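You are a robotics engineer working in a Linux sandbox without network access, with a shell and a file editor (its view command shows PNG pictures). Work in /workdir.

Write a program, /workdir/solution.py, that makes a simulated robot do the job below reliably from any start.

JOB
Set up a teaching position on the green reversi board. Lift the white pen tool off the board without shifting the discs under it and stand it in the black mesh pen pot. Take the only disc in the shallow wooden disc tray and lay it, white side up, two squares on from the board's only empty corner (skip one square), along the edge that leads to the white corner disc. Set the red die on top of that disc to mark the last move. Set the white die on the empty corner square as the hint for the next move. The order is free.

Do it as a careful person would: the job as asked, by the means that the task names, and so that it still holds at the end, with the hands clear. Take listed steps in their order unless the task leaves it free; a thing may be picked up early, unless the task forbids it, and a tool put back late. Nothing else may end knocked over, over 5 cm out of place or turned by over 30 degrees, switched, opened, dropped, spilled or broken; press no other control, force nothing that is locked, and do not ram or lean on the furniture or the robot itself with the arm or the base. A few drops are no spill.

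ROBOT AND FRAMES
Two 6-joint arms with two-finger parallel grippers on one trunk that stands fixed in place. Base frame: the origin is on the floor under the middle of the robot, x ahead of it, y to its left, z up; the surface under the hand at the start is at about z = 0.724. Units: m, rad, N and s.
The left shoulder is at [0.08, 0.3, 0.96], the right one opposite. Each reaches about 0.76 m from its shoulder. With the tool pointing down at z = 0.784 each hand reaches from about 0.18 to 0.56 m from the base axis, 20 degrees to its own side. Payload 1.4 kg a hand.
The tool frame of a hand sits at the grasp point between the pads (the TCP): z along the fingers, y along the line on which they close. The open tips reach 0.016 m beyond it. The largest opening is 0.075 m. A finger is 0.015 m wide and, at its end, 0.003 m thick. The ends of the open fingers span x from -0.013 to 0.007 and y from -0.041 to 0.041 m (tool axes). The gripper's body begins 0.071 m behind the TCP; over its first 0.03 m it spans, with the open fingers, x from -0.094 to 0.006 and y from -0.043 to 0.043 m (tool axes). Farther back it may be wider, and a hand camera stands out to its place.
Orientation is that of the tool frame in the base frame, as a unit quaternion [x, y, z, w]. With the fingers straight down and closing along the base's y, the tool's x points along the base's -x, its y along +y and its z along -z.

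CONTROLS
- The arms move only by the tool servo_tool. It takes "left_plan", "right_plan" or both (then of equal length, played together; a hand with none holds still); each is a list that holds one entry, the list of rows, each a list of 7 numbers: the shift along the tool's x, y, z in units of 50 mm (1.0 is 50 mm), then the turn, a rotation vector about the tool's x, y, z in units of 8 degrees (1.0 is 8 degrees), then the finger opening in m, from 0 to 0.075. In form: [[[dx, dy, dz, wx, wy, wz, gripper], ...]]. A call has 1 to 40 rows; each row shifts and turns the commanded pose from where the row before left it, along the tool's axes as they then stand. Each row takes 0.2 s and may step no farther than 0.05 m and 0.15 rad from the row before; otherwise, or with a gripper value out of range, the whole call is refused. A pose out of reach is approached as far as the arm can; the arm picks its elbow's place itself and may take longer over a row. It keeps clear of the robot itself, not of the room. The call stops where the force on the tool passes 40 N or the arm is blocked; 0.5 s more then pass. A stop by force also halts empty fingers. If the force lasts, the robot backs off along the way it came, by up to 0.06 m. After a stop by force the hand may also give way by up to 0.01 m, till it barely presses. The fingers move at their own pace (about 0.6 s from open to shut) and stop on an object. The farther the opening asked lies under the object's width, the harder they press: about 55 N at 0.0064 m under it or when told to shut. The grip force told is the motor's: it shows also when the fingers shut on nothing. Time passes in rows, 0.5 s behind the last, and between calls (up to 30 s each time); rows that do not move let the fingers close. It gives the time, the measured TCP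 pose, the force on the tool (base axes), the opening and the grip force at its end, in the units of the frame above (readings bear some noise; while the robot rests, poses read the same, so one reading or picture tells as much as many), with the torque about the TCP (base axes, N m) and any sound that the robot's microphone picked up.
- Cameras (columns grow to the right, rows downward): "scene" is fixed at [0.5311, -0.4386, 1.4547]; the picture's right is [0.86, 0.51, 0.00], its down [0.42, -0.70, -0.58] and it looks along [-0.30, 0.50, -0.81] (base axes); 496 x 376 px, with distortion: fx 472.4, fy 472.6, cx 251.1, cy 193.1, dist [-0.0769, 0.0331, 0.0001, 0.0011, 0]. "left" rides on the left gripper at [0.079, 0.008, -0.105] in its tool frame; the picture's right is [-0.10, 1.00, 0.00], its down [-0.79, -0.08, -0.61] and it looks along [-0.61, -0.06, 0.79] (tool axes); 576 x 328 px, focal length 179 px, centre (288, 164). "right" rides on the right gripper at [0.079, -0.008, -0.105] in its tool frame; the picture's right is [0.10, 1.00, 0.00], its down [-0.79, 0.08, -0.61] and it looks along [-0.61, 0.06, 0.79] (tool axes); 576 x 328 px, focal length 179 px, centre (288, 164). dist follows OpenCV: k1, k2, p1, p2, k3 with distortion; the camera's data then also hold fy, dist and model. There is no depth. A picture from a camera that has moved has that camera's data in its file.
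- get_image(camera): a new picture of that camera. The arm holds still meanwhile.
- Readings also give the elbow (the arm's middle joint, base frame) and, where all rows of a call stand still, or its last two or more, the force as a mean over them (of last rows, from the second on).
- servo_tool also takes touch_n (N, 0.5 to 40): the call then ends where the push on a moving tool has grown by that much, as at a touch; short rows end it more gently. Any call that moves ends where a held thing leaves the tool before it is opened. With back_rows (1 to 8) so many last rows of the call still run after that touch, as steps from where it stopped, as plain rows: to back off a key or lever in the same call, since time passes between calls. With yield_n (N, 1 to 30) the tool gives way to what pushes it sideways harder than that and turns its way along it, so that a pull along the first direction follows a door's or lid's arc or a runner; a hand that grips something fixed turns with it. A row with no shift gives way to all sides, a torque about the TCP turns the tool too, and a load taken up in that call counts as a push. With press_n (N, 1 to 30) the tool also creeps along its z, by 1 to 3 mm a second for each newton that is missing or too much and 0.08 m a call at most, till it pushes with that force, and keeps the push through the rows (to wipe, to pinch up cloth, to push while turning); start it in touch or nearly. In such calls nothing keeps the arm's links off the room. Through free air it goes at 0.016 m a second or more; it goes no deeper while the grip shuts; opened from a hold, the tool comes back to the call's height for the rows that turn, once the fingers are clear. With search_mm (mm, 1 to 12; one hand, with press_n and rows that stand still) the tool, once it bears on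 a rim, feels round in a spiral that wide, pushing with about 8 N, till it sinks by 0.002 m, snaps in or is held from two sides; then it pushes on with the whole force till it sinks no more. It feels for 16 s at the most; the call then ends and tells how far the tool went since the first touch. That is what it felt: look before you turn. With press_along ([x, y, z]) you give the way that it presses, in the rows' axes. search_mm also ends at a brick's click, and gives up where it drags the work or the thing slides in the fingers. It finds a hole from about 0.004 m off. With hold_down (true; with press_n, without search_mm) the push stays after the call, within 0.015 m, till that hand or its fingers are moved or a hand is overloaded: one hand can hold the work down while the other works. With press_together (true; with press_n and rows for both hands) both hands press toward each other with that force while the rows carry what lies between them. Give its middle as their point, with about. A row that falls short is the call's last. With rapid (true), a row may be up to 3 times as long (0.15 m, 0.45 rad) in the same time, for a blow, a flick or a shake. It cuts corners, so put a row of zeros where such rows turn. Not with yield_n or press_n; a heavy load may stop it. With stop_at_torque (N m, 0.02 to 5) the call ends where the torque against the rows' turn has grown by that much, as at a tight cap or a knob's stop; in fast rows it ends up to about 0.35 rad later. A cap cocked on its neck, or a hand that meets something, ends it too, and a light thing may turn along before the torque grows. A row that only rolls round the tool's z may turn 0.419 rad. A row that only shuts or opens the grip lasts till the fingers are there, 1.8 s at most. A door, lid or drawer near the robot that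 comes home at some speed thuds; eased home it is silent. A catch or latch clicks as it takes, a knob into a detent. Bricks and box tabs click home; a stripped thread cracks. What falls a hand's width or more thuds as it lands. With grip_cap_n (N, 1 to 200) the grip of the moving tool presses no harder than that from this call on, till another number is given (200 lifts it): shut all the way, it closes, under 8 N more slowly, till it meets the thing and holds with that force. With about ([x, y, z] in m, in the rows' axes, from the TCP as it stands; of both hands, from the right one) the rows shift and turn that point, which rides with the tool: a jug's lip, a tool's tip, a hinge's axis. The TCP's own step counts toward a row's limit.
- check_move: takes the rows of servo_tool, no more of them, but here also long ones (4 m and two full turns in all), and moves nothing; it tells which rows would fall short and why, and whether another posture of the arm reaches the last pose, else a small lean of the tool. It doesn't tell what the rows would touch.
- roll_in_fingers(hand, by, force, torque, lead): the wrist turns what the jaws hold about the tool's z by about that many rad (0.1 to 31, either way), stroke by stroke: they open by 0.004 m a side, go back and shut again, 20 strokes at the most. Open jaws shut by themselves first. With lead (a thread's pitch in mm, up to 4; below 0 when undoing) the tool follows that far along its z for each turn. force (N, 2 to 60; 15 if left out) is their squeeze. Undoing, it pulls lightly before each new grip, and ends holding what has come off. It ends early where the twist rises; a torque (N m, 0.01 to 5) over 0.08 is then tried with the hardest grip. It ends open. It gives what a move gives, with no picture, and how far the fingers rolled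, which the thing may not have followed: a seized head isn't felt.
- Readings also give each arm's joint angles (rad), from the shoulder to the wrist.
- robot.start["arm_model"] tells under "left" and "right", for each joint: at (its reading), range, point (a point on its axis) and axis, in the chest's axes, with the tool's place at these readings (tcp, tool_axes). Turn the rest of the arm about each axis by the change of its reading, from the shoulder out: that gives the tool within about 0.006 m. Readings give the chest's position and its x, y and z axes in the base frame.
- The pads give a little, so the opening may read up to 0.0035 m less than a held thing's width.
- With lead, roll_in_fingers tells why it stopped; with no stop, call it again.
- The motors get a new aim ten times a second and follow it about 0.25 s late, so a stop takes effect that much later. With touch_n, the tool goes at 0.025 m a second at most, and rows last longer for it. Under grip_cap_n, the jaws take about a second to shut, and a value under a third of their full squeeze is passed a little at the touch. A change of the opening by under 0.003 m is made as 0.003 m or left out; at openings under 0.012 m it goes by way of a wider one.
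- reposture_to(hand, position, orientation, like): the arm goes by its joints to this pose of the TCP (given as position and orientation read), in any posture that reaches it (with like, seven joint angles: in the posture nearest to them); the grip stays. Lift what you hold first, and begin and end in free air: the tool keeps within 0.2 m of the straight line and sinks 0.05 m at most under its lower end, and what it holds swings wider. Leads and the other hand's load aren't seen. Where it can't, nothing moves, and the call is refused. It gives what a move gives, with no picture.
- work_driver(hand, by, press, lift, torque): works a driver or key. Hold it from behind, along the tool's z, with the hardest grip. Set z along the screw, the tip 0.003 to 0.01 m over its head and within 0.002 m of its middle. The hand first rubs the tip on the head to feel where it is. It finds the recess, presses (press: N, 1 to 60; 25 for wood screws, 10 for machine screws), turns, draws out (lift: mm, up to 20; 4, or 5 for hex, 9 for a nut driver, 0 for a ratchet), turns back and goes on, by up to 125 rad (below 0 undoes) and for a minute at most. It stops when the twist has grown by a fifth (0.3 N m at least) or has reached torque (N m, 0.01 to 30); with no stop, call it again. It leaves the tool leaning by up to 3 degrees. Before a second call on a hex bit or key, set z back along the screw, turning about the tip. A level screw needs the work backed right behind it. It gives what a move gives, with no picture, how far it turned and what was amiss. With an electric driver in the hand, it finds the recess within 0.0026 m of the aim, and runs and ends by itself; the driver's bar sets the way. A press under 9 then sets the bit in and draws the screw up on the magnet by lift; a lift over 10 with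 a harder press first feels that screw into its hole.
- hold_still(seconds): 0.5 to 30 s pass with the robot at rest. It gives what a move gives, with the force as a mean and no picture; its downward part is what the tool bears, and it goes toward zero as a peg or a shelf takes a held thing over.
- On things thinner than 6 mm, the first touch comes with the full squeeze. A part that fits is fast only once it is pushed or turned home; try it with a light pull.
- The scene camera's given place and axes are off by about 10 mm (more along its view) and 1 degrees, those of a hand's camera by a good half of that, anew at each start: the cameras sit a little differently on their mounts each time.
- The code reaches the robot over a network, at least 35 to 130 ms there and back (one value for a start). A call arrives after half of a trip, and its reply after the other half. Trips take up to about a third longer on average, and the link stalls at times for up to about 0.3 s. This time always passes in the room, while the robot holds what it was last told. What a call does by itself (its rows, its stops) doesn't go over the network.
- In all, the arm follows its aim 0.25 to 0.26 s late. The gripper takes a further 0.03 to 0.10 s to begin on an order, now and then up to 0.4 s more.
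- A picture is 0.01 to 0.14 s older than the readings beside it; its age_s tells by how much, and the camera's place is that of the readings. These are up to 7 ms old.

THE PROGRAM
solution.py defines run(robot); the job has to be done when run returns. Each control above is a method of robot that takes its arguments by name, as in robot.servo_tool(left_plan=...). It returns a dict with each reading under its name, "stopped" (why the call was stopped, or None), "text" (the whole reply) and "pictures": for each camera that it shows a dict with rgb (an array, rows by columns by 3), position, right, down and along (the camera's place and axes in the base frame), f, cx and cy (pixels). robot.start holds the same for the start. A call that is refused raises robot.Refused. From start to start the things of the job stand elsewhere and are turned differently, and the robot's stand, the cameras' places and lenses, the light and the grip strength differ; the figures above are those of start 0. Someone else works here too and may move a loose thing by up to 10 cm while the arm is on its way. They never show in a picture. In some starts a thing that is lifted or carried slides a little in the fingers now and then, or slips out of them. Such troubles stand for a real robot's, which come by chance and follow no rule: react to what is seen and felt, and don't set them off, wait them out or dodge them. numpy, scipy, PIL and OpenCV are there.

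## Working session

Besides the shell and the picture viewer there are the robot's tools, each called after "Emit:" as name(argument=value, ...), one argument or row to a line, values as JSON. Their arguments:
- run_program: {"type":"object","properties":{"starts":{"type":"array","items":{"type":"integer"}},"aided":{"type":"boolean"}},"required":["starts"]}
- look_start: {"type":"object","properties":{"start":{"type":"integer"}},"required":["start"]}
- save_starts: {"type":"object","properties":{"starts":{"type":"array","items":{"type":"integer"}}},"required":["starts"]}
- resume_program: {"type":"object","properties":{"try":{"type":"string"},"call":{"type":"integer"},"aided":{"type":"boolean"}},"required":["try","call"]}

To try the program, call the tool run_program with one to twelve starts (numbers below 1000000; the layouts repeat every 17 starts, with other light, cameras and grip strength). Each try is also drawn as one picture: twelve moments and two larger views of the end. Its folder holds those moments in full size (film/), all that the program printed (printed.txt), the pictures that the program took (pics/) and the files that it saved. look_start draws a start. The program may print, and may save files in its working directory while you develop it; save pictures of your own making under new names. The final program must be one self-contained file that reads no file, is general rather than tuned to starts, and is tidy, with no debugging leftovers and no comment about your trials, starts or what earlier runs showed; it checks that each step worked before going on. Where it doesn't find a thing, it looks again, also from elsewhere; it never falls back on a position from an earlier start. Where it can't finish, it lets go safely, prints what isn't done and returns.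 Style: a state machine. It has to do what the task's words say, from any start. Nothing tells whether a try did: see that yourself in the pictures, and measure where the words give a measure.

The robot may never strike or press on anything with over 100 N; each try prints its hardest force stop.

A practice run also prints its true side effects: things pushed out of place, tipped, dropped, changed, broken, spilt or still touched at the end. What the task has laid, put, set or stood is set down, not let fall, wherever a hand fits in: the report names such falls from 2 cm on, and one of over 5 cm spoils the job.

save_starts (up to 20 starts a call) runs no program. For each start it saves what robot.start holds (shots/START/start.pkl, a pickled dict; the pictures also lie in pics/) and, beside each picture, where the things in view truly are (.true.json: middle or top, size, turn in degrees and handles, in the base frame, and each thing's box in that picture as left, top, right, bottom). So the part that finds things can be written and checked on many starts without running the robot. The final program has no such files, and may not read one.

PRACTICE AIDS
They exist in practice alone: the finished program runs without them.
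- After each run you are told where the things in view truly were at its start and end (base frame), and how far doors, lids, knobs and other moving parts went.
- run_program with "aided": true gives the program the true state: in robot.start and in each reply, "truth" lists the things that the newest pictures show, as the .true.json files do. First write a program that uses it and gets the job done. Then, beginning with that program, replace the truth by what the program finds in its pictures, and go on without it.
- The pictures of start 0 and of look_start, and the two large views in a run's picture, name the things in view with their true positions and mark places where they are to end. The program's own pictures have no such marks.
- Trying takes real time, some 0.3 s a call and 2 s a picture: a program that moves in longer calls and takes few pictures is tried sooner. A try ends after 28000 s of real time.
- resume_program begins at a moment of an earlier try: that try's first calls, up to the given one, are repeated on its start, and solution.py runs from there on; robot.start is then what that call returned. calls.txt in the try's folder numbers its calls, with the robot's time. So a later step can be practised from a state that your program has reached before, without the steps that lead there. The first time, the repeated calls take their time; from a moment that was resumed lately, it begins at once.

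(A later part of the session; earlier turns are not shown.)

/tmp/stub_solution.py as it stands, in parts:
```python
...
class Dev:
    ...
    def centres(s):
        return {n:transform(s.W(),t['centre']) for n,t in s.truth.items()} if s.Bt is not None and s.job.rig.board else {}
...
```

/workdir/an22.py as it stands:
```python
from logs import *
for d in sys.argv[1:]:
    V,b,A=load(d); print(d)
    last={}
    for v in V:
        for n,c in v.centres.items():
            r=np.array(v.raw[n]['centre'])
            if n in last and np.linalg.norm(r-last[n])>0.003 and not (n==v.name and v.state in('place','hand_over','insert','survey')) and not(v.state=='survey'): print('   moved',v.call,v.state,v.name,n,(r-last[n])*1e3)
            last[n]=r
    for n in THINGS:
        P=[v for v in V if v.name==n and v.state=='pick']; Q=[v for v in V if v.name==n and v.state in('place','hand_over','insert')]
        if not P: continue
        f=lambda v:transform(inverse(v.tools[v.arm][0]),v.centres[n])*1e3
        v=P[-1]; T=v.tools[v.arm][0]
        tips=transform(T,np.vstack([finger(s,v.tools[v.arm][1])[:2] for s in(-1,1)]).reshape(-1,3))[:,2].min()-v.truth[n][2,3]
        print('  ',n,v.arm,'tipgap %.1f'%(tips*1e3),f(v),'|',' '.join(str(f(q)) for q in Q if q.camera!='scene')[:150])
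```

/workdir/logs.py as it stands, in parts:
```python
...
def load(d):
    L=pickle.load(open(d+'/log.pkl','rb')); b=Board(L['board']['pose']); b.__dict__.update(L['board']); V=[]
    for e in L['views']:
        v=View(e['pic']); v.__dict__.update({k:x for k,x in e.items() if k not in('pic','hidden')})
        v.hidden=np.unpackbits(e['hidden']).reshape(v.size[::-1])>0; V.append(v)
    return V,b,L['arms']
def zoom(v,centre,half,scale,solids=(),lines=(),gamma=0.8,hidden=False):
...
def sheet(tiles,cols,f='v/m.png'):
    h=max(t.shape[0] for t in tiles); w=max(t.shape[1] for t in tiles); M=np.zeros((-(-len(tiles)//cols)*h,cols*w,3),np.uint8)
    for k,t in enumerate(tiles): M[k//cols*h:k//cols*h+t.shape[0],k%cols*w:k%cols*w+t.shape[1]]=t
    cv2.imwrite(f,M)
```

Emit:
run_program(
  starts=[100,101,102,103,104,105,106,107,108,109,110,115],
  aided=true,
)

```text
start 100: the program ran to its end; ended at 333 s after 190 calls; force stops 0; side effects: none; picture: runs/011_start100/film.png
truly, at the start (base frame, m): pen tool middle [0.419, -0.161, 0.76], turned -90.0 degrees; pen pot top [0.48, 0.34, 0.728], turned -90.0 degrees; reversi disc middle [0.39, 0.2, 0.733], turned -90.0 degrees; board square a six top [0.457, 0.007, 0.748], turned -90.0 degrees; dice middle [0.533, 0.113, 0.732], turned 38.0 degrees; dice middle [0.502, 0.247, 0.732], turned 142.0 degrees; board square a eight top [0.373, 0.007, 0.748], turned -90.0 degrees; reversi disc middle [0.375, -0.289, 0.751], turned 88.0 degrees; reversi disc middle [0.416, -0.29, 0.751], turned -77.0 degrees; pencil middle [0.497, 0.34, 0.801], turned -90.0 degrees; disc tray middle [0.39, 0.2, 0.733], turned -90.0 degrees; reversi disc middle [0.46, -0.287, 0.751], turned -114.0 degrees;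 pen pot middle [0.48, 0.34, 0.773], turned -90.0 degrees; reversi disc middle [0.5, -0.288, 0.751], turned -151.0 degrees; reversi disc middle [0.373, -0.244, 0.751], turned 51.0 degrees; reversi disc middle [0.415, -0.247, 0.751], turned 14.0 degrees
truly, at the end (base frame, m): pen tool middle [0.479, 0.336, 0.785], turned 47.0 degrees; pen pot top [0.48, 0.34, 0.728], turned -90.0 degrees; reversi disc middle [0.456, 0.007, 0.751], turned -157.0 degrees; board square a six top [0.457, 0.007, 0.748], turned -90.0 degrees; dice middle [0.457, 0.006, 0.762], turned 53.0 degrees; dice middle [0.373, 0.004, 0.756], turned -14.0 degrees; board square a eight top [0.373, 0.007, 0.748], turned -90.0 degrees; reversi disc middle [0.375, -0.289, 0.751], turned 88.0 degrees; reversi disc middle [0.373, -0.244, 0.751], turned 51.0 degrees; reversi disc middle [0.416, -0.29, 0.751], turned -77.0 degrees; reversi disc middle [0.415, -0.247, 0.751], turned 14.0 degrees; reversi disc middle [0.371, -0.203, 0.751], turned -23.0 degrees; pencil middle [0.495, 0.326, 0.802], turned -94.0 degrees; reversi disc middle [0.46, -0.287, 0.751], turned -114.0 degrees; pen pot middle [0.48, 0.34, 0.773], turned -90.0 degrees; reversi disc middle [0.417, -0.201, 0.751], turned -134.0 degrees
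Trouble: the right arm stopped (stopped in row 7 (right hand): the held thing left the tool; the commanded pose is now the measured one).
The position is set up.

start 101: the program ran to its end; ended at 324 s after 179 calls; force stops 0; side effects: none; picture: runs/011_start101/film.png
truly, at the start (base frame, m): pen tool middle [0.419, -0.261, 0.76], turned -90.0 degrees; pen pot top [0.48, 0.24, 0.728], turned -90.0 degrees; reversi disc middle [0.39, 0.1, 0.733], turned -90.0 degrees; board square a six top [0.457, -0.093, 0.748], turned -90.0 degrees; dice middle [0.554, 0.083, 0.732], turned -1.0 degrees; dice middle [0.513, -0.014, 0.732], turned 160.0 degrees; board square a eight top [0.373, -0.093, 0.748], turned -90.0 degrees; reversi disc middle [0.375, -0.389, 0.751], turned 88.0 degrees; disc tray middle [0.39, 0.1, 0.733], turned -90.0 degrees; reversi disc middle [0.373, -0.344, 0.751], turned 51.0 degrees; pencil middle [0.497, 0.24, 0.801], turned -90.0 degrees; reversi disc middle [0.416, -0.39, 0.751], turned -77.0 degrees; pen pot middle [0.48, 0.24, 0.773], turned -90.0 degrees; reversi disc middle [0.415, -0.347, 0.751], turned 14.0 degrees; reversi disc middle [0.371, -0.303, 0.751], turned -23.0 degrees; reversi disc middle [0.46, -0.387, 0.751], turned -114.0 degrees
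truly, at the end (base frame, m): pen tool middle [0.478, 0.237, 0.788], turned -35.0 degrees; pen pot top [0.48, 0.24, 0.728], turned -90.0 degrees; reversi disc middle [0.456, -0.095, 0.751], turned -33.0 degrees; board square a six top [0.457, -0.093, 0.748], turned -90.0 degrees; dice middle [0.456, -0.095, 0.762], turned -44.0 degrees; dice middle [0.372, -0.095, 0.756], turned -48.0 degrees; board square a eight top [0.373, -0.093, 0.748], turned -90.0 degrees; reversi disc middle [0.375, -0.389, 0.751], turned 88.0 degrees; reversi disc middle [0.373, -0.344, 0.751], turned 51.0 degrees; reversi disc middle [0.371, -0.303, 0.751], turned -23.0 degrees; reversi disc middle [0.416, -0.39, 0.751], turned -77.0 degrees; reversi disc middle [0.415, -0.347, 0.751], turned 14.0 degrees; reversi disc middle [0.374, -0.26, 0.751], turned -60.0 degrees; reversi disc middle [0.417, -0.301, 0.751], turned -134.0 degrees; reversi disc middle [0.371, -0.218, 0.751], turned -171.0 degrees; reversi disc middle [0.415, -0.259, 0.751], turned 115.0 degrees
The position is set up.

start 102: the program ran to its end; ended at 283 s after 169 calls; force stops 0; side effects: none; picture: runs/011_start102/film.png
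truly, at the start (base frame, m): pen tool middle [0.369, -0.161, 0.76], turned -90.0 degrees; pen pot top [0.43, 0.34, 0.728], turned -90.0 degrees; reversi disc middle [0.34, 0.2, 0.733], turned -90.0 degrees; board square a six top [0.407, 0.007, 0.748], turned -90.0 degrees; dice middle [0.487, 0.119, 0.732], turned -64.0 degrees; dice middle [0.426, 0.247, 0.732], turned -36.0 degrees; board square a eight top [0.323, 0.007, 0.748], turned -90.0 degrees; pencil middle [0.447, 0.34, 0.801], turned -90.0 degrees; pen pot middle [0.43, 0.34, 0.773], turned -90.0 degrees; reversi disc middle [0.322, -0.079, 0.751], turned 78.0 degrees; reversi disc middle [0.363, -0.076, 0.751], turned -70.0 degrees; reversi disc middle [0.321, -0.118, 0.751], turned -171.0 degrees; reversi disc middle [0.365, -0.033, 0.751], turned 179.0 degrees; reversi disc middle [0.364, -0.12, 0.751], turned 41.0 degrees; hand gel cap middle [0.558, 0.22, 0.805], turned -70.0 degrees; reversi disc middle [0.407, -0.076, 0.751], turned 142.0 degrees
truly, at the end (base frame, m): pen tool middle [0.429, 0.339, 0.787], turned -17.0 degrees; pen pot top [0.43, 0.34, 0.728], turned -90.0 degrees; reversi disc middle [0.407, 0.005, 0.751], turned -180.0 degrees; board square a six top [0.407, 0.007, 0.748], turned -90.0 degrees; dice middle [0.406, 0.005, 0.762], turned -39.0 degrees; dice middle [0.323, 0.005, 0.756], turned -176.0 degrees; board square a eight top [0.323, 0.007, 0.748], turned -90.0 degrees; reversi disc middle [0.325, -0.289, 0.751], turned 88.0 degrees; pencil middle [0.446, 0.347, 0.801], turned -96.0 degrees; reversi disc middle [0.366, -0.289, 0.751], turned -77.0 degrees; reversi disc middle [0.324, -0.244, 0.751], turned 51.0 degrees; pen pot middle [0.43, 0.34, 0.773],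 turned -90.0 degrees; reversi disc middle [0.365, -0.247, 0.751], turned 14.0 degrees; reversi disc middle [0.41, -0.287, 0.751], turned -114.0 degrees; reversi disc middle [0.321, -0.203, 0.751], turned -23.0 degrees; reversi disc middle [0.407, -0.245, 0.751], turned -97.0 degrees
The position is set up.

start 103: the program ran to its end; ended at 291 s after 172 calls; force stops 0; side effects: none; picture: runs/011_start103/film.png
truly, at the start (base frame, m): pen tool middle [0.419, -0.211, 0.76], turned -90.0 degrees; pen pot top [0.48, 0.29, 0.728], turned -90.0 degrees; reversi disc middle [0.39, 0.15, 0.733], turned -90.0 degrees; board square a six top [0.457, -0.043, 0.748], turned -90.0 degrees; dice middle [0.541, 0.059, 0.732], turned -10.0 degrees; dice middle [0.558, 0.12, 0.732], turned -113.0 degrees; board square a eight top [0.373, -0.043, 0.748], turned -90.0 degrees; reversi disc middle [0.372, -0.129, 0.751], turned 78.0 degrees; reversi disc middle [0.415, -0.083, 0.751], turned 179.0 degrees; reversi disc middle [0.371, -0.168, 0.751], turned -171.0 degrees; reversi disc middle [0.413, -0.127, 0.751], turned -70.0 degrees; disc tray middle [0.39, 0.15, 0.733], turned -90.0 degrees; reversi disc middle [0.414, -0.17, 0.751], turned 41.0 degrees; reversi disc middle [0.374, -0.21, 0.751], turned -60.0 degrees; reversi disc middle [0.457, -0.126, 0.751], turned 142.0 degrees; reversi disc middle [0.415, -0.209, 0.751], turned 115.0 degrees
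truly, at the end (base frame, m): pen tool middle [0.476, 0.291, 0.785], turned -27.0 degrees; reversi disc middle [0.458, -0.045, 0.751], turned -162.0 degrees; board square a six top [0.457, -0.043, 0.748], turned -90.0 degrees; dice middle [0.46, -0.046, 0.762], turned -42.0 degrees; dice middle [0.373, -0.042, 0.756], turned 143.0 degrees; board square a eight top [0.373, -0.043, 0.748], turned -90.0 degrees; reversi disc middle [0.375, -0.339, 0.751], turned 88.0 degrees; reversi disc middle [0.373, -0.294, 0.751], turned 51.0 degrees; reversi disc middle [0.416, -0.34, 0.751], turned -77.0 degrees; reversi disc middle [0.371, -0.253, 0.751], turned -23.0 degrees; reversi disc middle [0.415, -0.297, 0.751], turned 14.0 degrees; pencil middle [0.496, 0.297, 0.801], turned -88.0 degrees; reversi disc middle [0.46, -0.337, 0.751], turned -114.0 degrees; reversi disc middle [0.417, -0.251, 0.751], turned -134.0 degrees; reversi disc middle [0.374, -0.21, 0.751], turned -60.0 degrees; reversi disc middle [0.457, -0.295, 0.751], turned -97.0 degrees
truly, parts that move: tablet power key slides from 0 (shut) to 1 (open) mm: -0 at the start, -0 to -0 on the way, -0 at the end; tablet volume plus key slides from 0 (shut) to 1 (open) mm: -0 at the start, -0 to -0 on the way, -0 at the end
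The position is set up.

start 104: the program ran to its end; ended at 307 s after 170 calls; force stops 0; side effects: none; picture: runs/011_start104/film.png
truly, at the start (base frame, m): pen tool middle [0.369, -0.211, 0.76], turned -90.0 degrees; pen pot top [0.43, 0.29, 0.728], turned -90.0 degrees; reversi disc middle [0.34, 0.15, 0.733], turned -90.0 degrees; board square a six top [0.407, -0.043, 0.748], turned -90.0 degrees; dice middle [0.47, 0.198, 0.732], turned 134.0 degrees; dice middle [0.428, 0.15, 0.732], turned 129.0 degrees; board square a eight top [0.323, -0.043, 0.748], turned -90.0 degrees; reversi disc middle [0.365, -0.083, 0.751], turned 179.0 degrees; reversi disc middle [0.322, -0.129, 0.751], turned 78.0 degrees; reversi disc middle [0.363, -0.126, 0.751], turned -70.0 degrees; reversi disc middle [0.321, -0.168, 0.751], turned -171.0 degrees; reversi disc middle [0.407, -0.126, 0.751], turned 142.0 degrees; reversi disc middle [0.364, -0.17, 0.751], turned 41.0 degrees; reversi disc middle [0.411, -0.168, 0.751], turned -144.0 degrees; reversi disc middle [0.452, -0.085, 0.751], turned -80.0 degrees; reversi disc middle [0.324, -0.21, 0.751], turned -60.0 degrees
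truly, at the end (base frame, m): pen tool middle [0.426, 0.302, 0.787], turned 16.0 degrees; pen pot top [0.43, 0.29, 0.728], turned -90.0 degrees; reversi disc middle [0.406, -0.041, 0.751], turned -25.0 degrees; board square a six top [0.407, -0.043, 0.748], turned -90.0 degrees; dice middle [0.405, -0.041, 0.762], turned 47.0 degrees; dice middle [0.324, -0.044, 0.756], turned -21.0 degrees; board square a eight top [0.323, -0.043, 0.748], turned -90.0 degrees; reversi disc middle [0.325, -0.339, 0.751], turned 88.0 degrees; reversi disc middle [0.323, -0.294, 0.751], turned 51.0 degrees; reversi disc middle [0.366, -0.339, 0.751], turned -77.0 degrees; reversi disc middle [0.365, -0.297, 0.751], turned 14.0 degrees; reversi disc middle [0.321, -0.253, 0.751], turned -23.0 degrees; reversi disc middle [0.41, -0.337, 0.751], turned -114.0 degrees; pencil middle [0.447, 0.288, 0.801], turned -87.0 degrees; reversi disc middle [0.367, -0.251, 0.751], turned -134.0 degrees; reversi disc middle [0.407, -0.295, 0.751], turned -97.0 degrees
truly, parts that move: tablet volume plus key slides from 0 (shut) to 1 (open) mm: -0 at the start, -0 to -0 on the way, -0 at the end
The position is set up.

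start 105: the program ran to its end; ended at 295 s after 176 calls; force stops 0; side effects: none; picture: runs/011_start105/film.png
truly, at the start (base frame, m): pen tool middle [0.469, -0.211, 0.76], turned -90.0 degrees; pen pot top [0.53, 0.29, 0.728], turned -90.0 degrees; reversi disc middle [0.44, 0.15, 0.733], turned -90.0 degrees; board square a six top [0.507, -0.043, 0.748], turned -90.0 degrees; dice middle [0.597, 0.194, 0.732], turned -26.0 degrees; dice middle [0.538, 0.146, 0.732], turned 115.0 degrees; board square a eight top [0.423, -0.043, 0.748], turned -90.0 degrees; reversi disc middle [0.425, -0.339, 0.751], turned 88.0 degrees; reversi disc middle [0.424, -0.294, 0.751], turned 51.0 degrees; reversi disc middle [0.466, -0.339, 0.751], turned -77.0 degrees; reversi disc middle [0.421, -0.253, 0.751], turned -23.0 degrees; reversi disc middle [0.465, -0.297, 0.751], turned 14.0 degrees; disc tray middle [0.44, 0.15, 0.733], turned -90.0 degrees; reversi disc middle [0.51, -0.337, 0.751], turned -114.0 degrees; pencil middle [0.547, 0.29, 0.801], turned -90.0 degrees; reversi disc middle [0.467, -0.251, 0.751], turned -134.0 degrees
truly, at the end (base frame, m): pen tool middle [0.529, 0.294, 0.788], turned 18.0 degrees; pen pot top [0.529, 0.29, 0.728], turned -90.0 degrees; reversi disc middle [0.508, -0.043, 0.751], turned -29.0 degrees; board square a six top [0.507, -0.043, 0.748], turned -90.0 degrees; dice middle [0.512, -0.046, 0.762], turned -124.0 degrees; dice middle [0.427, -0.041, 0.756], turned 90.0 degrees; board square a eight top [0.423, -0.043, 0.748], turned -90.0 degrees; reversi disc middle [0.425, -0.339, 0.751], turned 88.0 degrees; reversi disc middle [0.424, -0.294, 0.751], turned 51.0 degrees; reversi disc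 middle [0.466, -0.339, 0.751], turned -77.0 degrees; reversi disc middle [0.421, -0.253, 0.751], turned -23.0 degrees; reversi disc middle [0.465, -0.297, 0.751], turned 14.0 degrees; reversi disc middle [0.424, -0.21, 0.751], turned -60.0 degrees; reversi disc middle [0.467, -0.251, 0.751], turned -134.0 degrees; reversi disc middle [0.51, -0.337, 0.751], turned -114.0 degrees; reversi disc middle [0.507, -0.295, 0.751], turned -97.0 degrees
The position is set up.

start 106: the program ran to its end; ended at 280 s after 168 calls; force stops 0; side effects: none; picture: runs/011_start106/film.png
truly, at the start (base frame, m): pen tool middle [0.469, -0.161, 0.76], turned -90.0 degrees; pen pot top [0.53, 0.34, 0.728], turned -90.0 degrees; reversi disc middle [0.44, 0.2, 0.733], turned -90.0 degrees; board square a six top [0.507, 0.007, 0.748], turned -90.0 degrees; dice middle [0.566, 0.094, 0.732], turned -126.0 degrees; dice middle [0.551, 0.148, 0.732], turned 61.0 degrees; board square a eight top [0.423, 0.007, 0.748], turned -90.0 degrees; disc tray middle [0.44, 0.2, 0.733], turned -90.0 degrees; reversi disc middle [0.425, -0.289, 0.751], turned 88.0 degrees; reversi disc middle [0.466, -0.289, 0.751], turned -77.0 degrees; pencil middle [0.547, 0.34, 0.801], turned -90.0 degrees; reversi disc middle [0.51, -0.287, 0.751], turned -114.0 degrees; reversi disc middle [0.424, -0.244, 0.751], turned 51.0 degrees; pen pot middle [0.53, 0.34, 0.773], turned -90.0 degrees; reversi disc middle [0.465, -0.247, 0.751], turned 14.0 degrees; reversi disc middle [0.55, -0.288, 0.751], turned -151.0 degrees
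truly, at the end (base frame, m): pen tool middle [0.526, 0.338, 0.785], turned 26.0 degrees; pen pot top [0.53, 0.34, 0.728], turned -90.0 degrees; reversi disc middle [0.506, 0.005, 0.751], turned -157.0 degrees; board square a six top [0.507, 0.007, 0.748], turned -90.0 degrees; dice middle [0.506, 0.005, 0.762], turned -126.0 degrees; dice middle [0.422, 0.007, 0.756], turned 88.0 degrees; board square a eight top [0.423, 0.007, 0.748], turned -90.0 degrees; reversi disc middle [0.425, -0.289, 0.751], turned 88.0 degrees; reversi disc middle [0.423, -0.244, 0.751], turned 51.0 degrees; reversi disc middle [0.466, -0.29, 0.751], turned -77.0 degrees; pencil middle [0.546, 0.332, 0.802], turned -80.0 degrees; reversi disc middle [0.421, -0.203, 0.751], turned -23.0 degrees; reversi disc middle [0.465, -0.247, 0.751], turned 14.0 degrees; pen pot middle [0.53, 0.34, 0.773], turned -90.0 degrees; reversi disc middle [0.51, -0.287, 0.751], turned -114.0 degrees; reversi disc middle [0.467, -0.201, 0.751], turned -134.0 degrees
The position is set up.

start 107: the program ran to its end; ended at 300 s after 169 calls; force stops 0; side effects: none; picture: runs/011_start107/film.png
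truly, at the start (base frame, m): pen tool middle [0.469, -0.211, 0.76], turned -90.0 degrees; pen pot top [0.53, 0.29, 0.728], turned -90.0 degrees; reversi disc middle [0.44, 0.15, 0.733], turned -90.0 degrees; board square a six top [0.507, -0.043, 0.748], turned -90.0 degrees; dice middle [0.421, 0.031, 0.732], turned -73.0 degrees; dice middle [0.521, 0.155, 0.732], turned 110.0 degrees; board square a eight top [0.423, -0.043, 0.748], turned -90.0 degrees; pencil middle [0.547, 0.29, 0.801], turned -90.0 degrees; pen pot middle [0.53, 0.29, 0.773], turned -90.0 degrees; disc tray middle [0.44, 0.15, 0.733], turned -90.0 degrees; reversi disc middle [0.425, -0.339, 0.751], turned 88.0 degrees; reversi disc middle [0.423, -0.294, 0.751], turned 51.0 degrees; reversi disc middle [0.466, -0.34, 0.751], turned -77.0 degrees; reversi disc middle [0.421, -0.253, 0.751], turned -23.0 degrees; reversi disc middle [0.465, -0.297, 0.751], turned 14.0 degrees; hand gel cap middle [0.658, 0.17, 0.805], turned -70.0 degrees
truly, at the end (base frame, m): pen tool middle [0.525, 0.291, 0.785], turned -34.0 degrees; pen pot top [0.53, 0.29, 0.728], turned -90.0 degrees; reversi disc middle [0.508, -0.047, 0.751], turned -156.0 degrees; board square a six top [0.507, -0.043, 0.748], turned -90.0 degrees; dice middle [0.508, -0.047, 0.762], turned -37.0 degrees; dice middle [0.424, -0.044, 0.756], turned -12.0 degrees; board square a eight top [0.423, -0.043, 0.748], turned -90.0 degrees; reversi disc middle [0.425, -0.339, 0.751], turned 88.0 degrees; reversi disc middle [0.423, -0.294, 0.751], turned 51.0 degrees; reversi disc middle [0.421, -0.253, 0.751], turned -23.0 degrees; reversi disc middle [0.466, -0.34, 0.751], turned -77.0 degrees; reversi disc middle [0.465, -0.297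, 0.751], turned 14.0 degrees; reversi disc middle [0.424, -0.21, 0.751], turned -60.0 degrees; reversi disc middle [0.467, -0.251, 0.751], turned -134.0 degrees; pencil middle [0.546, 0.295, 0.801], turned -93.0 degrees; reversi disc middle [0.51, -0.337, 0.751], turned -114.0 degrees
The position is set up.

start 108: the program ran to its end; ended at 295 s after 174 calls; force stops 0; side effects: none; picture: runs/011_start108/film.png
truly, at the start (base frame, m): pen tool middle [0.369, -0.211, 0.76], turned -90.0 degrees; pen pot top [0.43, 0.29, 0.728], turned -90.0 degrees; reversi disc middle [0.34, 0.15, 0.733], turned -90.0 degrees; board square a six top [0.407, -0.043, 0.748], turned -90.0 degrees; dice middle [0.443, 0.162, 0.732], turned -69.0 degrees; dice middle [0.486, 0.134, 0.732], turned 9.0 degrees; board square a eight top [0.323, -0.043, 0.748], turned -90.0 degrees; reversi disc middle [0.322, -0.129, 0.751], turned 78.0 degrees; reversi disc middle [0.365, -0.083, 0.751], turned 179.0 degrees; reversi disc middle [0.363, -0.127, 0.751], turned -70.0 degrees; reversi disc middle [0.321, -0.168, 0.751], turned -171.0 degrees; disc tray middle [0.34, 0.15, 0.733], turned -90.0 degrees; pencil middle [0.447, 0.29, 0.801], turned -90.0 degrees; reversi disc middle [0.364, -0.17, 0.751], turned 41.0 degrees; reversi disc middle [0.407, -0.126, 0.751], turned 142.0 degrees; reversi disc middle [0.324, -0.21, 0.751], turned -60.0 degrees
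truly, at the end (base frame, m): pen tool middle [0.425, 0.29, 0.785], turned -37.0 degrees; reversi disc middle [0.408, -0.044, 0.751], turned -42.0 degrees; board square a six top [0.407, -0.043, 0.748], turned -90.0 degrees; dice middle [0.408, -0.046, 0.762], turned -134.0 degrees; dice middle [0.323, -0.041, 0.756], turned -111.0 degrees; board square a eight top [0.323, -0.043, 0.748], turned -90.0 degrees; reversi disc middle [0.325, -0.339, 0.751], turned 88.0 degrees; reversi disc middle [0.366, -0.34, 0.751], turned -77.0 degrees; reversi disc middle [0.323, -0.294, 0.751], turned 51.0 degrees; reversi disc middle [0.365, -0.297, 0.751], turned 14.0 degrees; pencil middle [0.446, 0.294, 0.801], turned -92.0 degrees; reversi disc middle [0.41, -0.337, 0.751], turned -114.0 degrees; reversi disc middle [0.321, -0.253, 0.751], turned -23.0 degrees; reversi disc middle [0.407, -0.295, 0.751], turned -97.0 degrees; pen pot middle [0.43, 0.29, 0.773], turned -90.0 degrees; reversi disc middle [0.367, -0.251, 0.751], turned -134.0 degrees
The position is set up.

start 109: the program ran to its end; ended at 296 s after 174 calls; force stops 0; side effects: none; picture: runs/011_start109/film.png
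truly, at the start (base frame, m): pen tool middle [0.419, -0.261, 0.76], turned -90.0 degrees; pen pot top [0.48, 0.24, 0.728], turned -90.0 degrees; reversi disc middle [0.39, 0.1, 0.733], turned -90.0 degrees; board square a six top [0.457, -0.093, 0.748], turned -90.0 degrees; dice middle [0.384, -0.006, 0.732], turned -67.0 degrees; dice middle [0.477, -0.018, 0.732], turned -12.0 degrees; board square a eight top [0.373, -0.093, 0.748], turned -90.0 degrees; reversi disc middle [0.372, -0.179, 0.751], turned 78.0 degrees; reversi disc middle [0.371, -0.218, 0.751], turned -171.0 degrees; reversi disc middle [0.413, -0.177, 0.751], turned -70.0 degrees; reversi disc middle [0.414, -0.22, 0.751], turned 41.0 degrees; reversi disc middle [0.415, -0.133, 0.751], turned 179.0 degrees; reversi disc middle [0.374, -0.26, 0.751], turned -60.0 degrees; reversi disc middle [0.415, -0.259, 0.751], turned 115.0 degrees; pencil middle [0.497, 0.24, 0.801], turned -90.0 degrees; reversi disc middle [0.457, -0.176, 0.751], turned 142.0 degrees
truly, at the end (base frame, m): pen tool middle [0.478, 0.243, 0.788], turned 33.0 degrees; pen pot top [0.48, 0.24, 0.728], turned -90.0 degrees; reversi disc middle [0.458, -0.093, 0.751], turned -33.0 degrees; board square a six top [0.457, -0.093, 0.748], turned -90.0 degrees; dice middle [0.459, -0.093, 0.762], turned -153.0 degrees; dice middle [0.374, -0.093, 0.756], turned -37.0 degrees; board square a eight top [0.373, -0.093, 0.748], turned -90.0 degrees; reversi disc middle [0.375, -0.389, 0.751], turned 88.0 degrees; reversi disc middle [0.373, -0.344, 0.751], turned 51.0 degrees; reversi disc middle [0.371, -0.303, 0.751], turned -23.0 degrees; reversi disc middle [0.416, -0.39, 0.751], turned -77.0 degrees; reversi disc middle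 [0.415, -0.347, 0.751], turned 14.0 degrees; reversi disc middle [0.374, -0.26, 0.751], turned -60.0 degrees; reversi disc middle [0.417, -0.301, 0.751], turned -134.0 degrees; reversi disc middle [0.46, -0.387, 0.751], turned -114.0 degrees; reversi disc middle [0.457, -0.345, 0.751], turned -97.0 degrees
The position is set up.

start 110: the program ran to its end; ended at 123 s after 61 calls; force stops 0; side effects: none; picture: runs/011_start110/film.png
truly, at the start (base frame, m): pen tool middle [0.419, -0.211, 0.76], turned -90.0 degrees; pen pot top [0.48, 0.29, 0.728], turned -90.0 degrees; reversi disc middle [0.39, 0.15, 0.733], turned -90.0 degrees; board square a six top [0.457, -0.043, 0.748], turned -90.0 degrees; dice middle [0.559, 0.058, 0.732], turned 116.0 degrees; dice middle [0.511, 0.206, 0.732], turned -166.0 degrees; board square a eight top [0.373, -0.043, 0.748], turned -90.0 degrees; reversi disc middle [0.372, -0.129, 0.751], turned 78.0 degrees; reversi disc middle [0.415, -0.083, 0.751], turned 179.0 degrees; reversi disc middle [0.413, -0.126, 0.751], turned -70.0 degrees; reversi disc middle [0.371, -0.168, 0.751], turned -171.0 degrees; reversi disc middle [0.414, -0.17, 0.751], turned 41.0 degrees; reversi disc middle [0.457, -0.126, 0.751], turned 142.0 degrees; reversi disc middle [0.374, -0.21, 0.751], turned -60.0 degrees; reversi disc middle [0.415, -0.209, 0.751], turned 115.0 degrees; reversi disc middle [0.461, -0.168, 0.751], turned -144.0 degrees
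truly, at the end (base frame, m): pen tool middle [0.419, -0.211, 0.76], turned -90.0 degrees; pen pot top [0.48, 0.29, 0.728], turned -90.0 degrees; reversi disc middle [0.411, 0.205, 0.733], turned -89.0 degrees; board square a six top [0.457, -0.043, 0.748], turned -90.0 degrees; dice middle [0.559, 0.058, 0.732], turned 116.0 degrees; dice middle [0.511, 0.206, 0.732], turned -166.0 degrees; board square a eight top [0.373, -0.043, 0.748], turned -90.0 degrees; disc tray middle [0.39, 0.15, 0.733], turned -90.0 degrees; reversi disc middle [0.375, -0.339, 0.751], turned 88.0 degrees; reversi disc middle [0.374, -0.294, 0.751], turned 51.0 degrees; reversi disc middle [0.415, -0.083, 0.751], turned 179.0 degrees; reversi disc middle [0.416, -0.339, 0.751], turned -77.0 degrees; reversi disc middle [0.371, -0.253, 0.751], turned -23.0 degrees; reversi disc middle [0.415, -0.297, 0.751], turned 14.0 degrees; reversi disc middle [0.372, -0.129, 0.751], turned 78.0 degrees; reversi disc middle [0.46, -0.337, 0.751], turned -114.0 degrees
Trouble: the disc is out of reach.
Trouble: the disc is out of reach.
Trouble: the disc is out of reach.
Not done: disc, red die, white die, pen.

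start 115: the program ran to its end; ended at 351 s after 202 calls; force stops 0; side effects: none; picture: runs/011_start115/film.png
truly, at the start (base frame, m): pen tool middle [0.469, -0.261, 0.76], turned -90.0 degrees; pen pot top [0.53, 0.24, 0.728], turned -90.0 degrees; reversi disc middle [0.44, 0.1, 0.733], turned -90.0 degrees; board square a six top [0.507, -0.093, 0.748], turned -90.0 degrees; dice middle [0.572, 0.087, 0.732], turned 50.0 degrees; dice middle [0.522, 0.156, 0.732], turned -110.0 degrees; board square a eight top [0.423, -0.093, 0.748], turned -90.0 degrees; disc tray middle [0.44, 0.1, 0.733], turned -90.0 degrees; reversi disc middle [0.422, -0.179, 0.751], turned 78.0 degrees; reversi disc middle [0.421, -0.218, 0.751], turned -171.0 degrees; reversi disc middle [0.465, -0.133, 0.751], turned 179.0 degrees; pencil middle [0.547, 0.24, 0.801], turned -90.0 degrees; reversi disc middle [0.463, -0.177, 0.751], turned -70.0 degrees; pen pot middle [0.53, 0.24, 0.773], turned -90.0 degrees; reversi disc middle [0.424, -0.26, 0.751], turned -60.0 degrees; reversi disc middle [0.464, -0.22, 0.751], turned 41.0 degrees
truly, at the end (base frame, m): pen tool middle [0.531, 0.244, 0.788], turned 36.0 degrees; pen pot top [0.531, 0.243, 0.728], turned -90.0 degrees; reversi disc middle [0.507, -0.094, 0.751], turned -36.0 degrees; board square a six top [0.507, -0.093, 0.748], turned -90.0 degrees; dice middle [0.508, -0.095, 0.762], turned 48.0 degrees; dice middle [0.424, -0.094, 0.756], turned 132.0 degrees; board square a eight top [0.423, -0.093, 0.748], turned -90.0 degrees; reversi disc middle [0.425, -0.389, 0.751], turned 88.0 degrees; reversi disc middle [0.423, -0.344, 0.751], turned 51.0 degrees; reversi disc middle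 [0.421, -0.303, 0.751], turned -23.0 degrees; reversi disc middle [0.466, -0.39, 0.751], turned -77.0 degrees; reversi disc middle [0.424, -0.26, 0.751], turned -60.0 degrees; reversi disc middle [0.465, -0.347, 0.751], turned 14.0 degrees; reversi disc middle [0.467, -0.301, 0.751], turned -134.0 degrees; reversi disc middle [0.422, -0.22, 0.751], turned -172.0 degrees; reversi disc middle [0.465, -0.259, 0.751], turned 115.0 degrees
Trouble: the right arm stopped (stopped in row 11 (right hand): the held thing left the tool; the commanded pose is now the measured one).
The position is set up.
```

```bash
cd /workdir && python3 an22.py runs/011_start{100,101,102,103,104,105,106,107,108,109,110,115} | cut -c1-190; for s in 100 115; do grep -B7 -A8 Trouble runs/011_start$s/trace.txt | grep -v text | cut -c1-170; done
```

```text
runs/011_start100
   disc left tipgap 1.5 [-0.1  0.2 15.7] | [ 5.5 -0.3 14.8] [ 5.6 -0.1 15. ] [ 5.4 -0.4 14.9]
   red die left tipgap 1.9 [ 0.7 -1.  12.1] | [-0.3 -0.2 12.1] [-0.2 -0.2 11.3] [-0.6 -0.2 12.1]
   white die left tipgap 1.8 [ 0.5  2.1 12.4] | [-1.6 -0.3 13.7] [-1.4 -0.5 13.2] [-1.5 -0.1 14.1]
   pen right tipgap 2.7 [-12.2  -6.2  14.4] | [-12.6  -4.7  12.7] [-13.1  -3.2  11.6] [-13.2  -3.3  11.6] [-13.5  -3.5  11.8] [-12.9  -4.5  12.4] [16.6 -0.2 58.7] [16.5  0.  57.6] [16.7 -0.5
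runs/011_start101
   moved 67 approach red die red die [-57.  33.   0.]
   disc right tipgap 1.3 [ 0.7 -0.2 15.3] | [ 1.4  0.3 15.1] [ 1.4  0.2 14.8] [ 1.4 -0.3 14.6]
   red die left tipgap 3.0 [ 2.   0.  12.7] | [ 2.6 -0.5 14.1] [ 3.   0.1 14.6] [ 2.7 -0.2 13.7]
   white die right tipgap 2.6 [ 0.8  0.8 12.8] | [-0.2 -0.4 11.2] [-0.6 -0.2 11.1] [-0.2  0.6 11.7]
   pen right tipgap 3.3 [-11.2  -4.3  15. ] | [-10.1  -3.1  14.1] [-11.5  -2.1  13.1] [-12.   -2.1  13.4] [-12.1  -2.3  14. ] [-11.3  -3.9  15. ] [13.5  0.  50.2] [14.   0.5 50.8] [14.1  0.3
runs/011_start102
   disc left tipgap 1.3 [ 0.1 -0.5 14.9] | [ 3.9 -0.1 14.7] [ 4.  -0.  14.6] [ 4.2  0.1 14.7]
   red die left tipgap 1.7 [ 0.5  0.2 11.5] | [ 0.2 -0.1 10.5] [-0.4 -0.6 10.4] [-0.3 -0.1 10.3]
   white die left tipgap 2.2 [ 0.7 -2.3 14.9] | [-1.2 -0.1 13. ] [-1.6  0.3 13.9] [-0.9  0.2 13.7]
   pen right tipgap 2.1 [-11.1  -3.2  13.7] | [-9.6 -4.8 11.3] [-10.3  -6.4  12.7] [-10.2  -6.5  12.6] [-10.3  -6.2  13.4] [-10.3  -4.8  12.1] [14.1  0.2 58.3] [14.5 -0.3 59. ] [14.5 -0.9 59
runs/011_start103
   disc left tipgap 1.6 [ 4.6  1.7 14.5] | [ 4.2  0.1 15.4] [ 4.9 -0.5 15.2] [ 4.9 -0.6 15.4]
   red die left tipgap 1.9 [ 0.2 -0.4 12.4] | [ 0.8 -0.5 11.7] [ 0.7 -1.1 11.9] [ 0.4 -0.8 11.3]
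   white die left tipgap 2.6 [ 2.  -1.1 15.2] | [ 2.6 -0.2 14. ] [ 1.7 -0.7 13.8] [ 1.4 -0.3 13.6]
   pen right tipgap 2.4 [-10.6  -4.3  13.9] | [-9.7 -2.4 13. ] [-11.4  -2.8  13.6] [-10.5  -2.9  13.9] [-10.8  -2.   13.8] [-9.5 -2.5 12.8] [17.4 -0.4 55.2] [17.5 -0.8 55.6] [17.1 -1.1 55.1]
runs/011_start104
   disc right tipgap 1.1 [ 2.4 -1.2 14.9] | [ 2.1 -0.  15.1] [ 2.8  0.5 15.1] [ 3.1 -0.  15. ]
   red die left tipgap 2.7 [ 1.5  2.6 13. ] | [ 0.9 -0.3 12.6] [ 1.6 -0.1 12.4] [ 0.8 -0.4 12.2]
   white die left tipgap 2.4 [-0.3 -1.6 12.6] | [-0.3 -0.6 11.9] [ 0.5 -0.2 11.8] [ 0.1  0.  12.5]
   pen right tipgap 2.6 [-10.7  -5.6  14.1] | [-10.2  -3.5  13.3] [-12.3  -2.5  13.3] [-11.6  -2.8  12.6] [-11.1  -2.5  13.3] [-10.9  -4.3  12. ] [21.5 -0.4 56.1] [21.5 -1.  56.2] [20.5 -1.3
runs/011_start105
   disc right tipgap 1.4 [ 4.1 -0.3 14.5] | [ 4.4  0.7 15.5] [ 4.   0.4 15.2] [ 4.3  0.1 15.5]
   red die left tipgap 1.8 [ 1.9  0.4 14.7] | [ 1.7 -0.2 15.2] [ 2.  -0.1 14.4] [ 1.8 -0.3 14.7]
   white die left tipgap 2.3 [ 0.6 -0.4 12.5] | [ 0.6  0.1 11.4] [ 1.3 -0.6 11.1] [-1.1  2.6 12.7]
   pen right tipgap 2.0 [-10.3  -1.7  13.6] | [-8.7 -3.8 12. ] [-9.5 -4.6 13.7] [-9.6 -4.7 13.6] [-8.7 -5.2 13.7] [-8.3 -3.3 12.1] [18.1 -0.7 60.7] [17.8 -1.  60. ] [17.6 -1.4 58.8]
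runs/011_start106
   disc left tipgap 2.1 [ 2.7 -0.5 15.8] | [ 5.3  0.1 15.2] [ 5.  -0.1 15. ] [ 5.4 -0.1 15.4]
   red die left tipgap 2.6 [ 0.1 -0.7 13.2] | [-0.3 -0.7 12.7] [-1.  -0.3 12. ] [-0.7  0.2 11.9]
   white die left tipgap 2.6 [ 0.3 -1.1 13.1] | [ 0.6 -0.4 12.2] [-0.3 -0.4 12. ] [ 0.6 -0.5 12.3]
   pen right tipgap 4.0 [-13.2  -2.8  15.8] | [-12.7  -3.1  13.9] [-11.7  -4.4  14.2] [-11.7  -4.5  14.2] [-11.9  -4.8  14.1] [-12.6  -3.6  13.8] [17.8  0.4 58. ] [17.2  0.  57.6] [17.4 -0.2
runs/011_start107
   disc left tipgap 1.0 [ 2.2 -0.3 15.3] | [ 2.1  0.1 16.6] [ 2.7 -0.2 16.1] [ 2.4 -0.5 16.9]
   red die left tipgap 2.9 [ 1.8 -1.  12.7] | [-0.4 -0.8 11.8] [-0.1 -0.4 12.1] [-0.6 -1.  11.4]
   white die left tipgap 1.2 [-2.   0.8 12.7] | [-0.1 -0.1 11.5] [ 0.2  0.1 12. ] [ 0.4 -0.  11.9]
   pen right tipgap 3.5 [-11.8  -2.   15.1] | [-10.3  -2.2  12.5] [-10.9  -2.9  13.7] [-11.7  -2.8  13.3] [-11.5  -2.5  14.2] [-10.6  -1.8  12.9] [16.9 -0.3 56. ] [16.8 -0.8 56.4] [16.7 -0.5
runs/011_start108
   disc right tipgap 1.2 [ 2.6 -0.3 14.9] | [ 3.   0.5 16. ] [ 2.9  0.  16. ] [ 2.8 -0.4 16.1]
   red die left tipgap 2.7 [ 0.   0.9 12.9] | [-2.2 -0.4 12.3] [-2.6 -0.4 11.5] [-1.7 -0.4 11.4]
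   white die left tipgap 2.4 [ 0.8  0.6 12.6] | [-0.2  0.1 12.1] [ 0.1  0.2 11. ] [ 0.7 -0.  11.5]
   pen right tipgap 3.0 [-14.6  -3.9  14.9] | [-14.7  -4.   13.3] [-14.5  -4.4  13. ] [-14.4  -4.4  12.9] [-14.   -4.4  12.8] [-15.   -4.1  12.8] [13.   0.  53.8] [12.4 -0.3 53.7] [12.6 -0. 
runs/011_start109
   disc right tipgap 0.9 [-0.9  0.5 15.4] | [ 3.4  0.4 15.3] [ 3.3 -0.5 14.8] [ 3.  -0.3 15.8]
   red die right tipgap 2.1 [-1.  -2.  12.5] | [-0.5  0.3 11.3] [-0.2 -0.2 11.8] [-0.4  0.1 11.5]
   white die right tipgap 2.2 [-0.7  0.1 11.9] | [-0.8  0.3 10.9] [-0.3  0.1 11.1] [-0.5 -0.6 11. ]
   pen right tipgap 3.3 [-13.6  -3.1  14.9] | [-13.1  -3.2  14.5] [-12.2  -2.8  14. ] [-12.2  -2.9  14. ] [-12.1  -2.9  14.2] [-13.1  -3.6  14.6] [17.5 -0.5 54.9] [17.9 -0.2 55. ] [16.9 -0.2
runs/011_start110
   moved 37 approach disc disc [21. 55.  0.]
runs/011_start115
   disc right tipgap 1.2 [ 2.  -1.3 15.2] | [ 1.7  0.4 15.5] [ 2.5  0.1 15.8] [ 2.3 -0.1 15.7]
   red die left tipgap 1.8 [-0.4 -1.3 13. ] | [ 1.1 -0.2 13.9] [ 0.9  0.5 14.2] [ 1.1 -0.3 14.5]
   white die left tipgap 6.2 [ 2.3  2.3 16.2] | [ 0.9 -0.4 13.6] [ 1.5 -0.5 14.2] [ 1.4 -0.  13.8]
   pen right tipgap 2.5 [-10.1  -4.2  14. ] | [-8.7 -2.5 12.1] [-9.9 -2.  12.7] [-9.9 -2.  12.6] [-10.4  -2.3  13.5] [-9.2 -3.  12.6] [18.5  0.6 55.9] [18.8 -0.4 55.6] [19.3  0.  55.5]
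   [125] look right fit True s2 true in tool [-9.7 -4.  35.8] tilt 0
   [126] t225 right 2 rows to [ 425.9 -192.6  789.1] err [1.1 1.  0.7] F [-0.1 -0.4  1. ] open 27.0
   [127] t226 right 1 rows to [ 424.7 -193.4  782.1] err [-0.1  0.1 -0.5] F [-0.2 -0.3  1.3] open 27.0
   [128] t227 right 1 rows to [ 423.3 -193.8  777.8] err [-1.3 -0.2 -1.4] F [-3.1 -2.7  0.6] open 27.0
   [129] t229 right 1 rows to [ 424.9 -193.5  778.3] err [ 0.3  0.1 -0.8] F [ 2.6  1.2 -1.8] open 27.0
   [130] look right fit True s3 true in tool [-12.2  -5.2  13.7] tilt 0
Trouble: the right arm stopped (stopped in row 7 (right hand): the held thing left the tool; the commanded pose is now the measured one).
== recover pen cpu 13
== survey pen cpu 13
   [135] t240 right 16 rows to [ 260.5 -384.6  985.1] err [-2.4  0.1 -4.6] F [ 1.8 -0.1 -0.8] open 75.0
   [136] look scene fit True
   [137] t243 left 9 rows to [418.5 266.4 958.3] err [-1.1 -0.  -2.1] F [-2.8  1.5 -0.8] open 74.7
   [138] look left fit True s1
   [139] t246 left 10 rows to [335.7  65.3 959.8] err [-0.6 -1.5  0.1] F [-1.9  2.5 -1.7] open 74.7
   [140] look left fit True s1
   [138] t243 right 1 rows to [ 467.1 -273.6  770.8] err [ 1.3 -0.6  1. ] F [ 0.5 -0.5  1.6] open 27.4
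   [139] t244 right 1 rows to [ 464.  -273.1  767.7] err [-2.   0.3 -2.2] F [-2.3 -1.5  1.7] open 27.4
   [140] t245 right 1 rows to [ 464.8 -273.1  768.4] err [-1.1 -0.1 -1.3] F [-3.1 -0.8  0.4] open 27.4
   [141] look right fit True s2 true in tool [-10.9  -5.8  12.9] tilt 0
   [143] t249 right 6 rows to [ 465.2 -272.3  808.3] err [-0.5 -0.4 -1. ] F [-0.2  0.3 -3. ] open 11.8
== hand_over pen cpu 14
Trouble: the right arm stopped (stopped in row 11 (right hand): the held thing left the tool; the commanded pose is now the measured one).
== recover pen cpu 15
== survey pen cpu 15
   [147] t261 right 18 rows to [ 264.9 -385.2  982.4] err [ 1.6 -1.1  2.3] F [-1.6  2.3 -1.8] open 74.9
   [148] look scene fit True
   [149] t264 left 9 rows to [417.6 265.3 949.4] err [-2.1 -0.6 -1.3] F [-4.1  1.1 -1.2] open 74.9
   [150] look left fit True s2
   [151] t267 left 10 rows to [337.1  66.6 949.1] err [ 0.6 -0.4 -1.2] F [-3.1  2.1 -1.5] open 74.9
   [152] look left fit False
```

```bash
cd /workdir && cat > an25.py <<'E'
from logs import *
T=[]
for s,cs in ((100,(130,136)),(115,(141,148))):
    V,b,A=load(f'runs/011_start{s}')
    for v in V:
        if v.call in cs: print(s,v.call,v.raw['pen'])
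    sc=[v for v in V if v.camera=='scene' and v.state=='survey']
    a=[v for v in sc if v.call<cs[1]][-1]; c=[v for v in sc if v.call==cs[1]][0]; d=[v for v in V if v.call>cs[1] and v.state=='approach'][0]
    T+=[zoom(a,a.centres['pen'],80,3),zoom(c,a.centres['pen'],80,3),zoom(d,d.centres['pen'],120,2)]
V,b,A=load('runs/011_start110')
v=[v for v in V if v.state=='approach'][0]; s=[v for v in V if v.camera=='scene'][-1]; w=[v for v in V if v.camera=='left'][-2]
T+=[zoom(s,s.centres['disc'],60,4),zoom(v,v.centres['disc'],120,2),zoom(w,w.centres['disc'],60,4)]
sheet(T,3)
E
python3 an25.py; grep -n "text" runs/011_start115/trace.txt | grep -v "allow a turn" | head; grep -E "\[(132|145)\] text" runs/011_start100/trace.txt runs/011_start115/trace.txt | cut -c1-500;  sed -n '130,134p' runs/011_start100/calls.txt
```

```text
100 130 {'name': 'pen tool', 'centre': [0.419, -0.161, 0.76], 'size': [0.135, 0.02, 0.011], 'yaw': -90.0, 'tilt': 0, 'foot_top_z': [0.754, 0.766]}
100 136 {'name': 'pen tool', 'centre': [0.418, -0.164, 0.76], 'size': [0.135, 0.02, 0.011], 'yaw': -89.0, 'tilt': 0, 'foot_top_z': [0.754, 0.766]}
115 141 {'name': 'pen tool', 'centre': [0.469, -0.261, 0.76], 'size': [0.135, 0.02, 0.011], 'yaw': -90.0, 'tilt': 0, 'foot_top_z': [0.754, 0.766]}
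115 148 {'name': 'pen tool', 'centre': [0.439, -0.201, 0.76], 'size': [0.135, 0.02, 0.011], 'yaw': -104.0, 'tilt': 0, 'foot_top_z': [0.754, 0.766]}
147:   [144] text ['stopped in row 11 (right hand): the held thing left the tool; the commanded pose is now the measured one']
runs/011_start100/trace.txt:   [132] text ['stopped in row 7 (right hand): the held thing left the tool; the commanded pose is now the measured one']
130 228.8 s get_image
131 230.4 s servo_tool
132 232.8 s servo_tool
133 234.2 s servo_tool
134 235.7 s servo_tool
```

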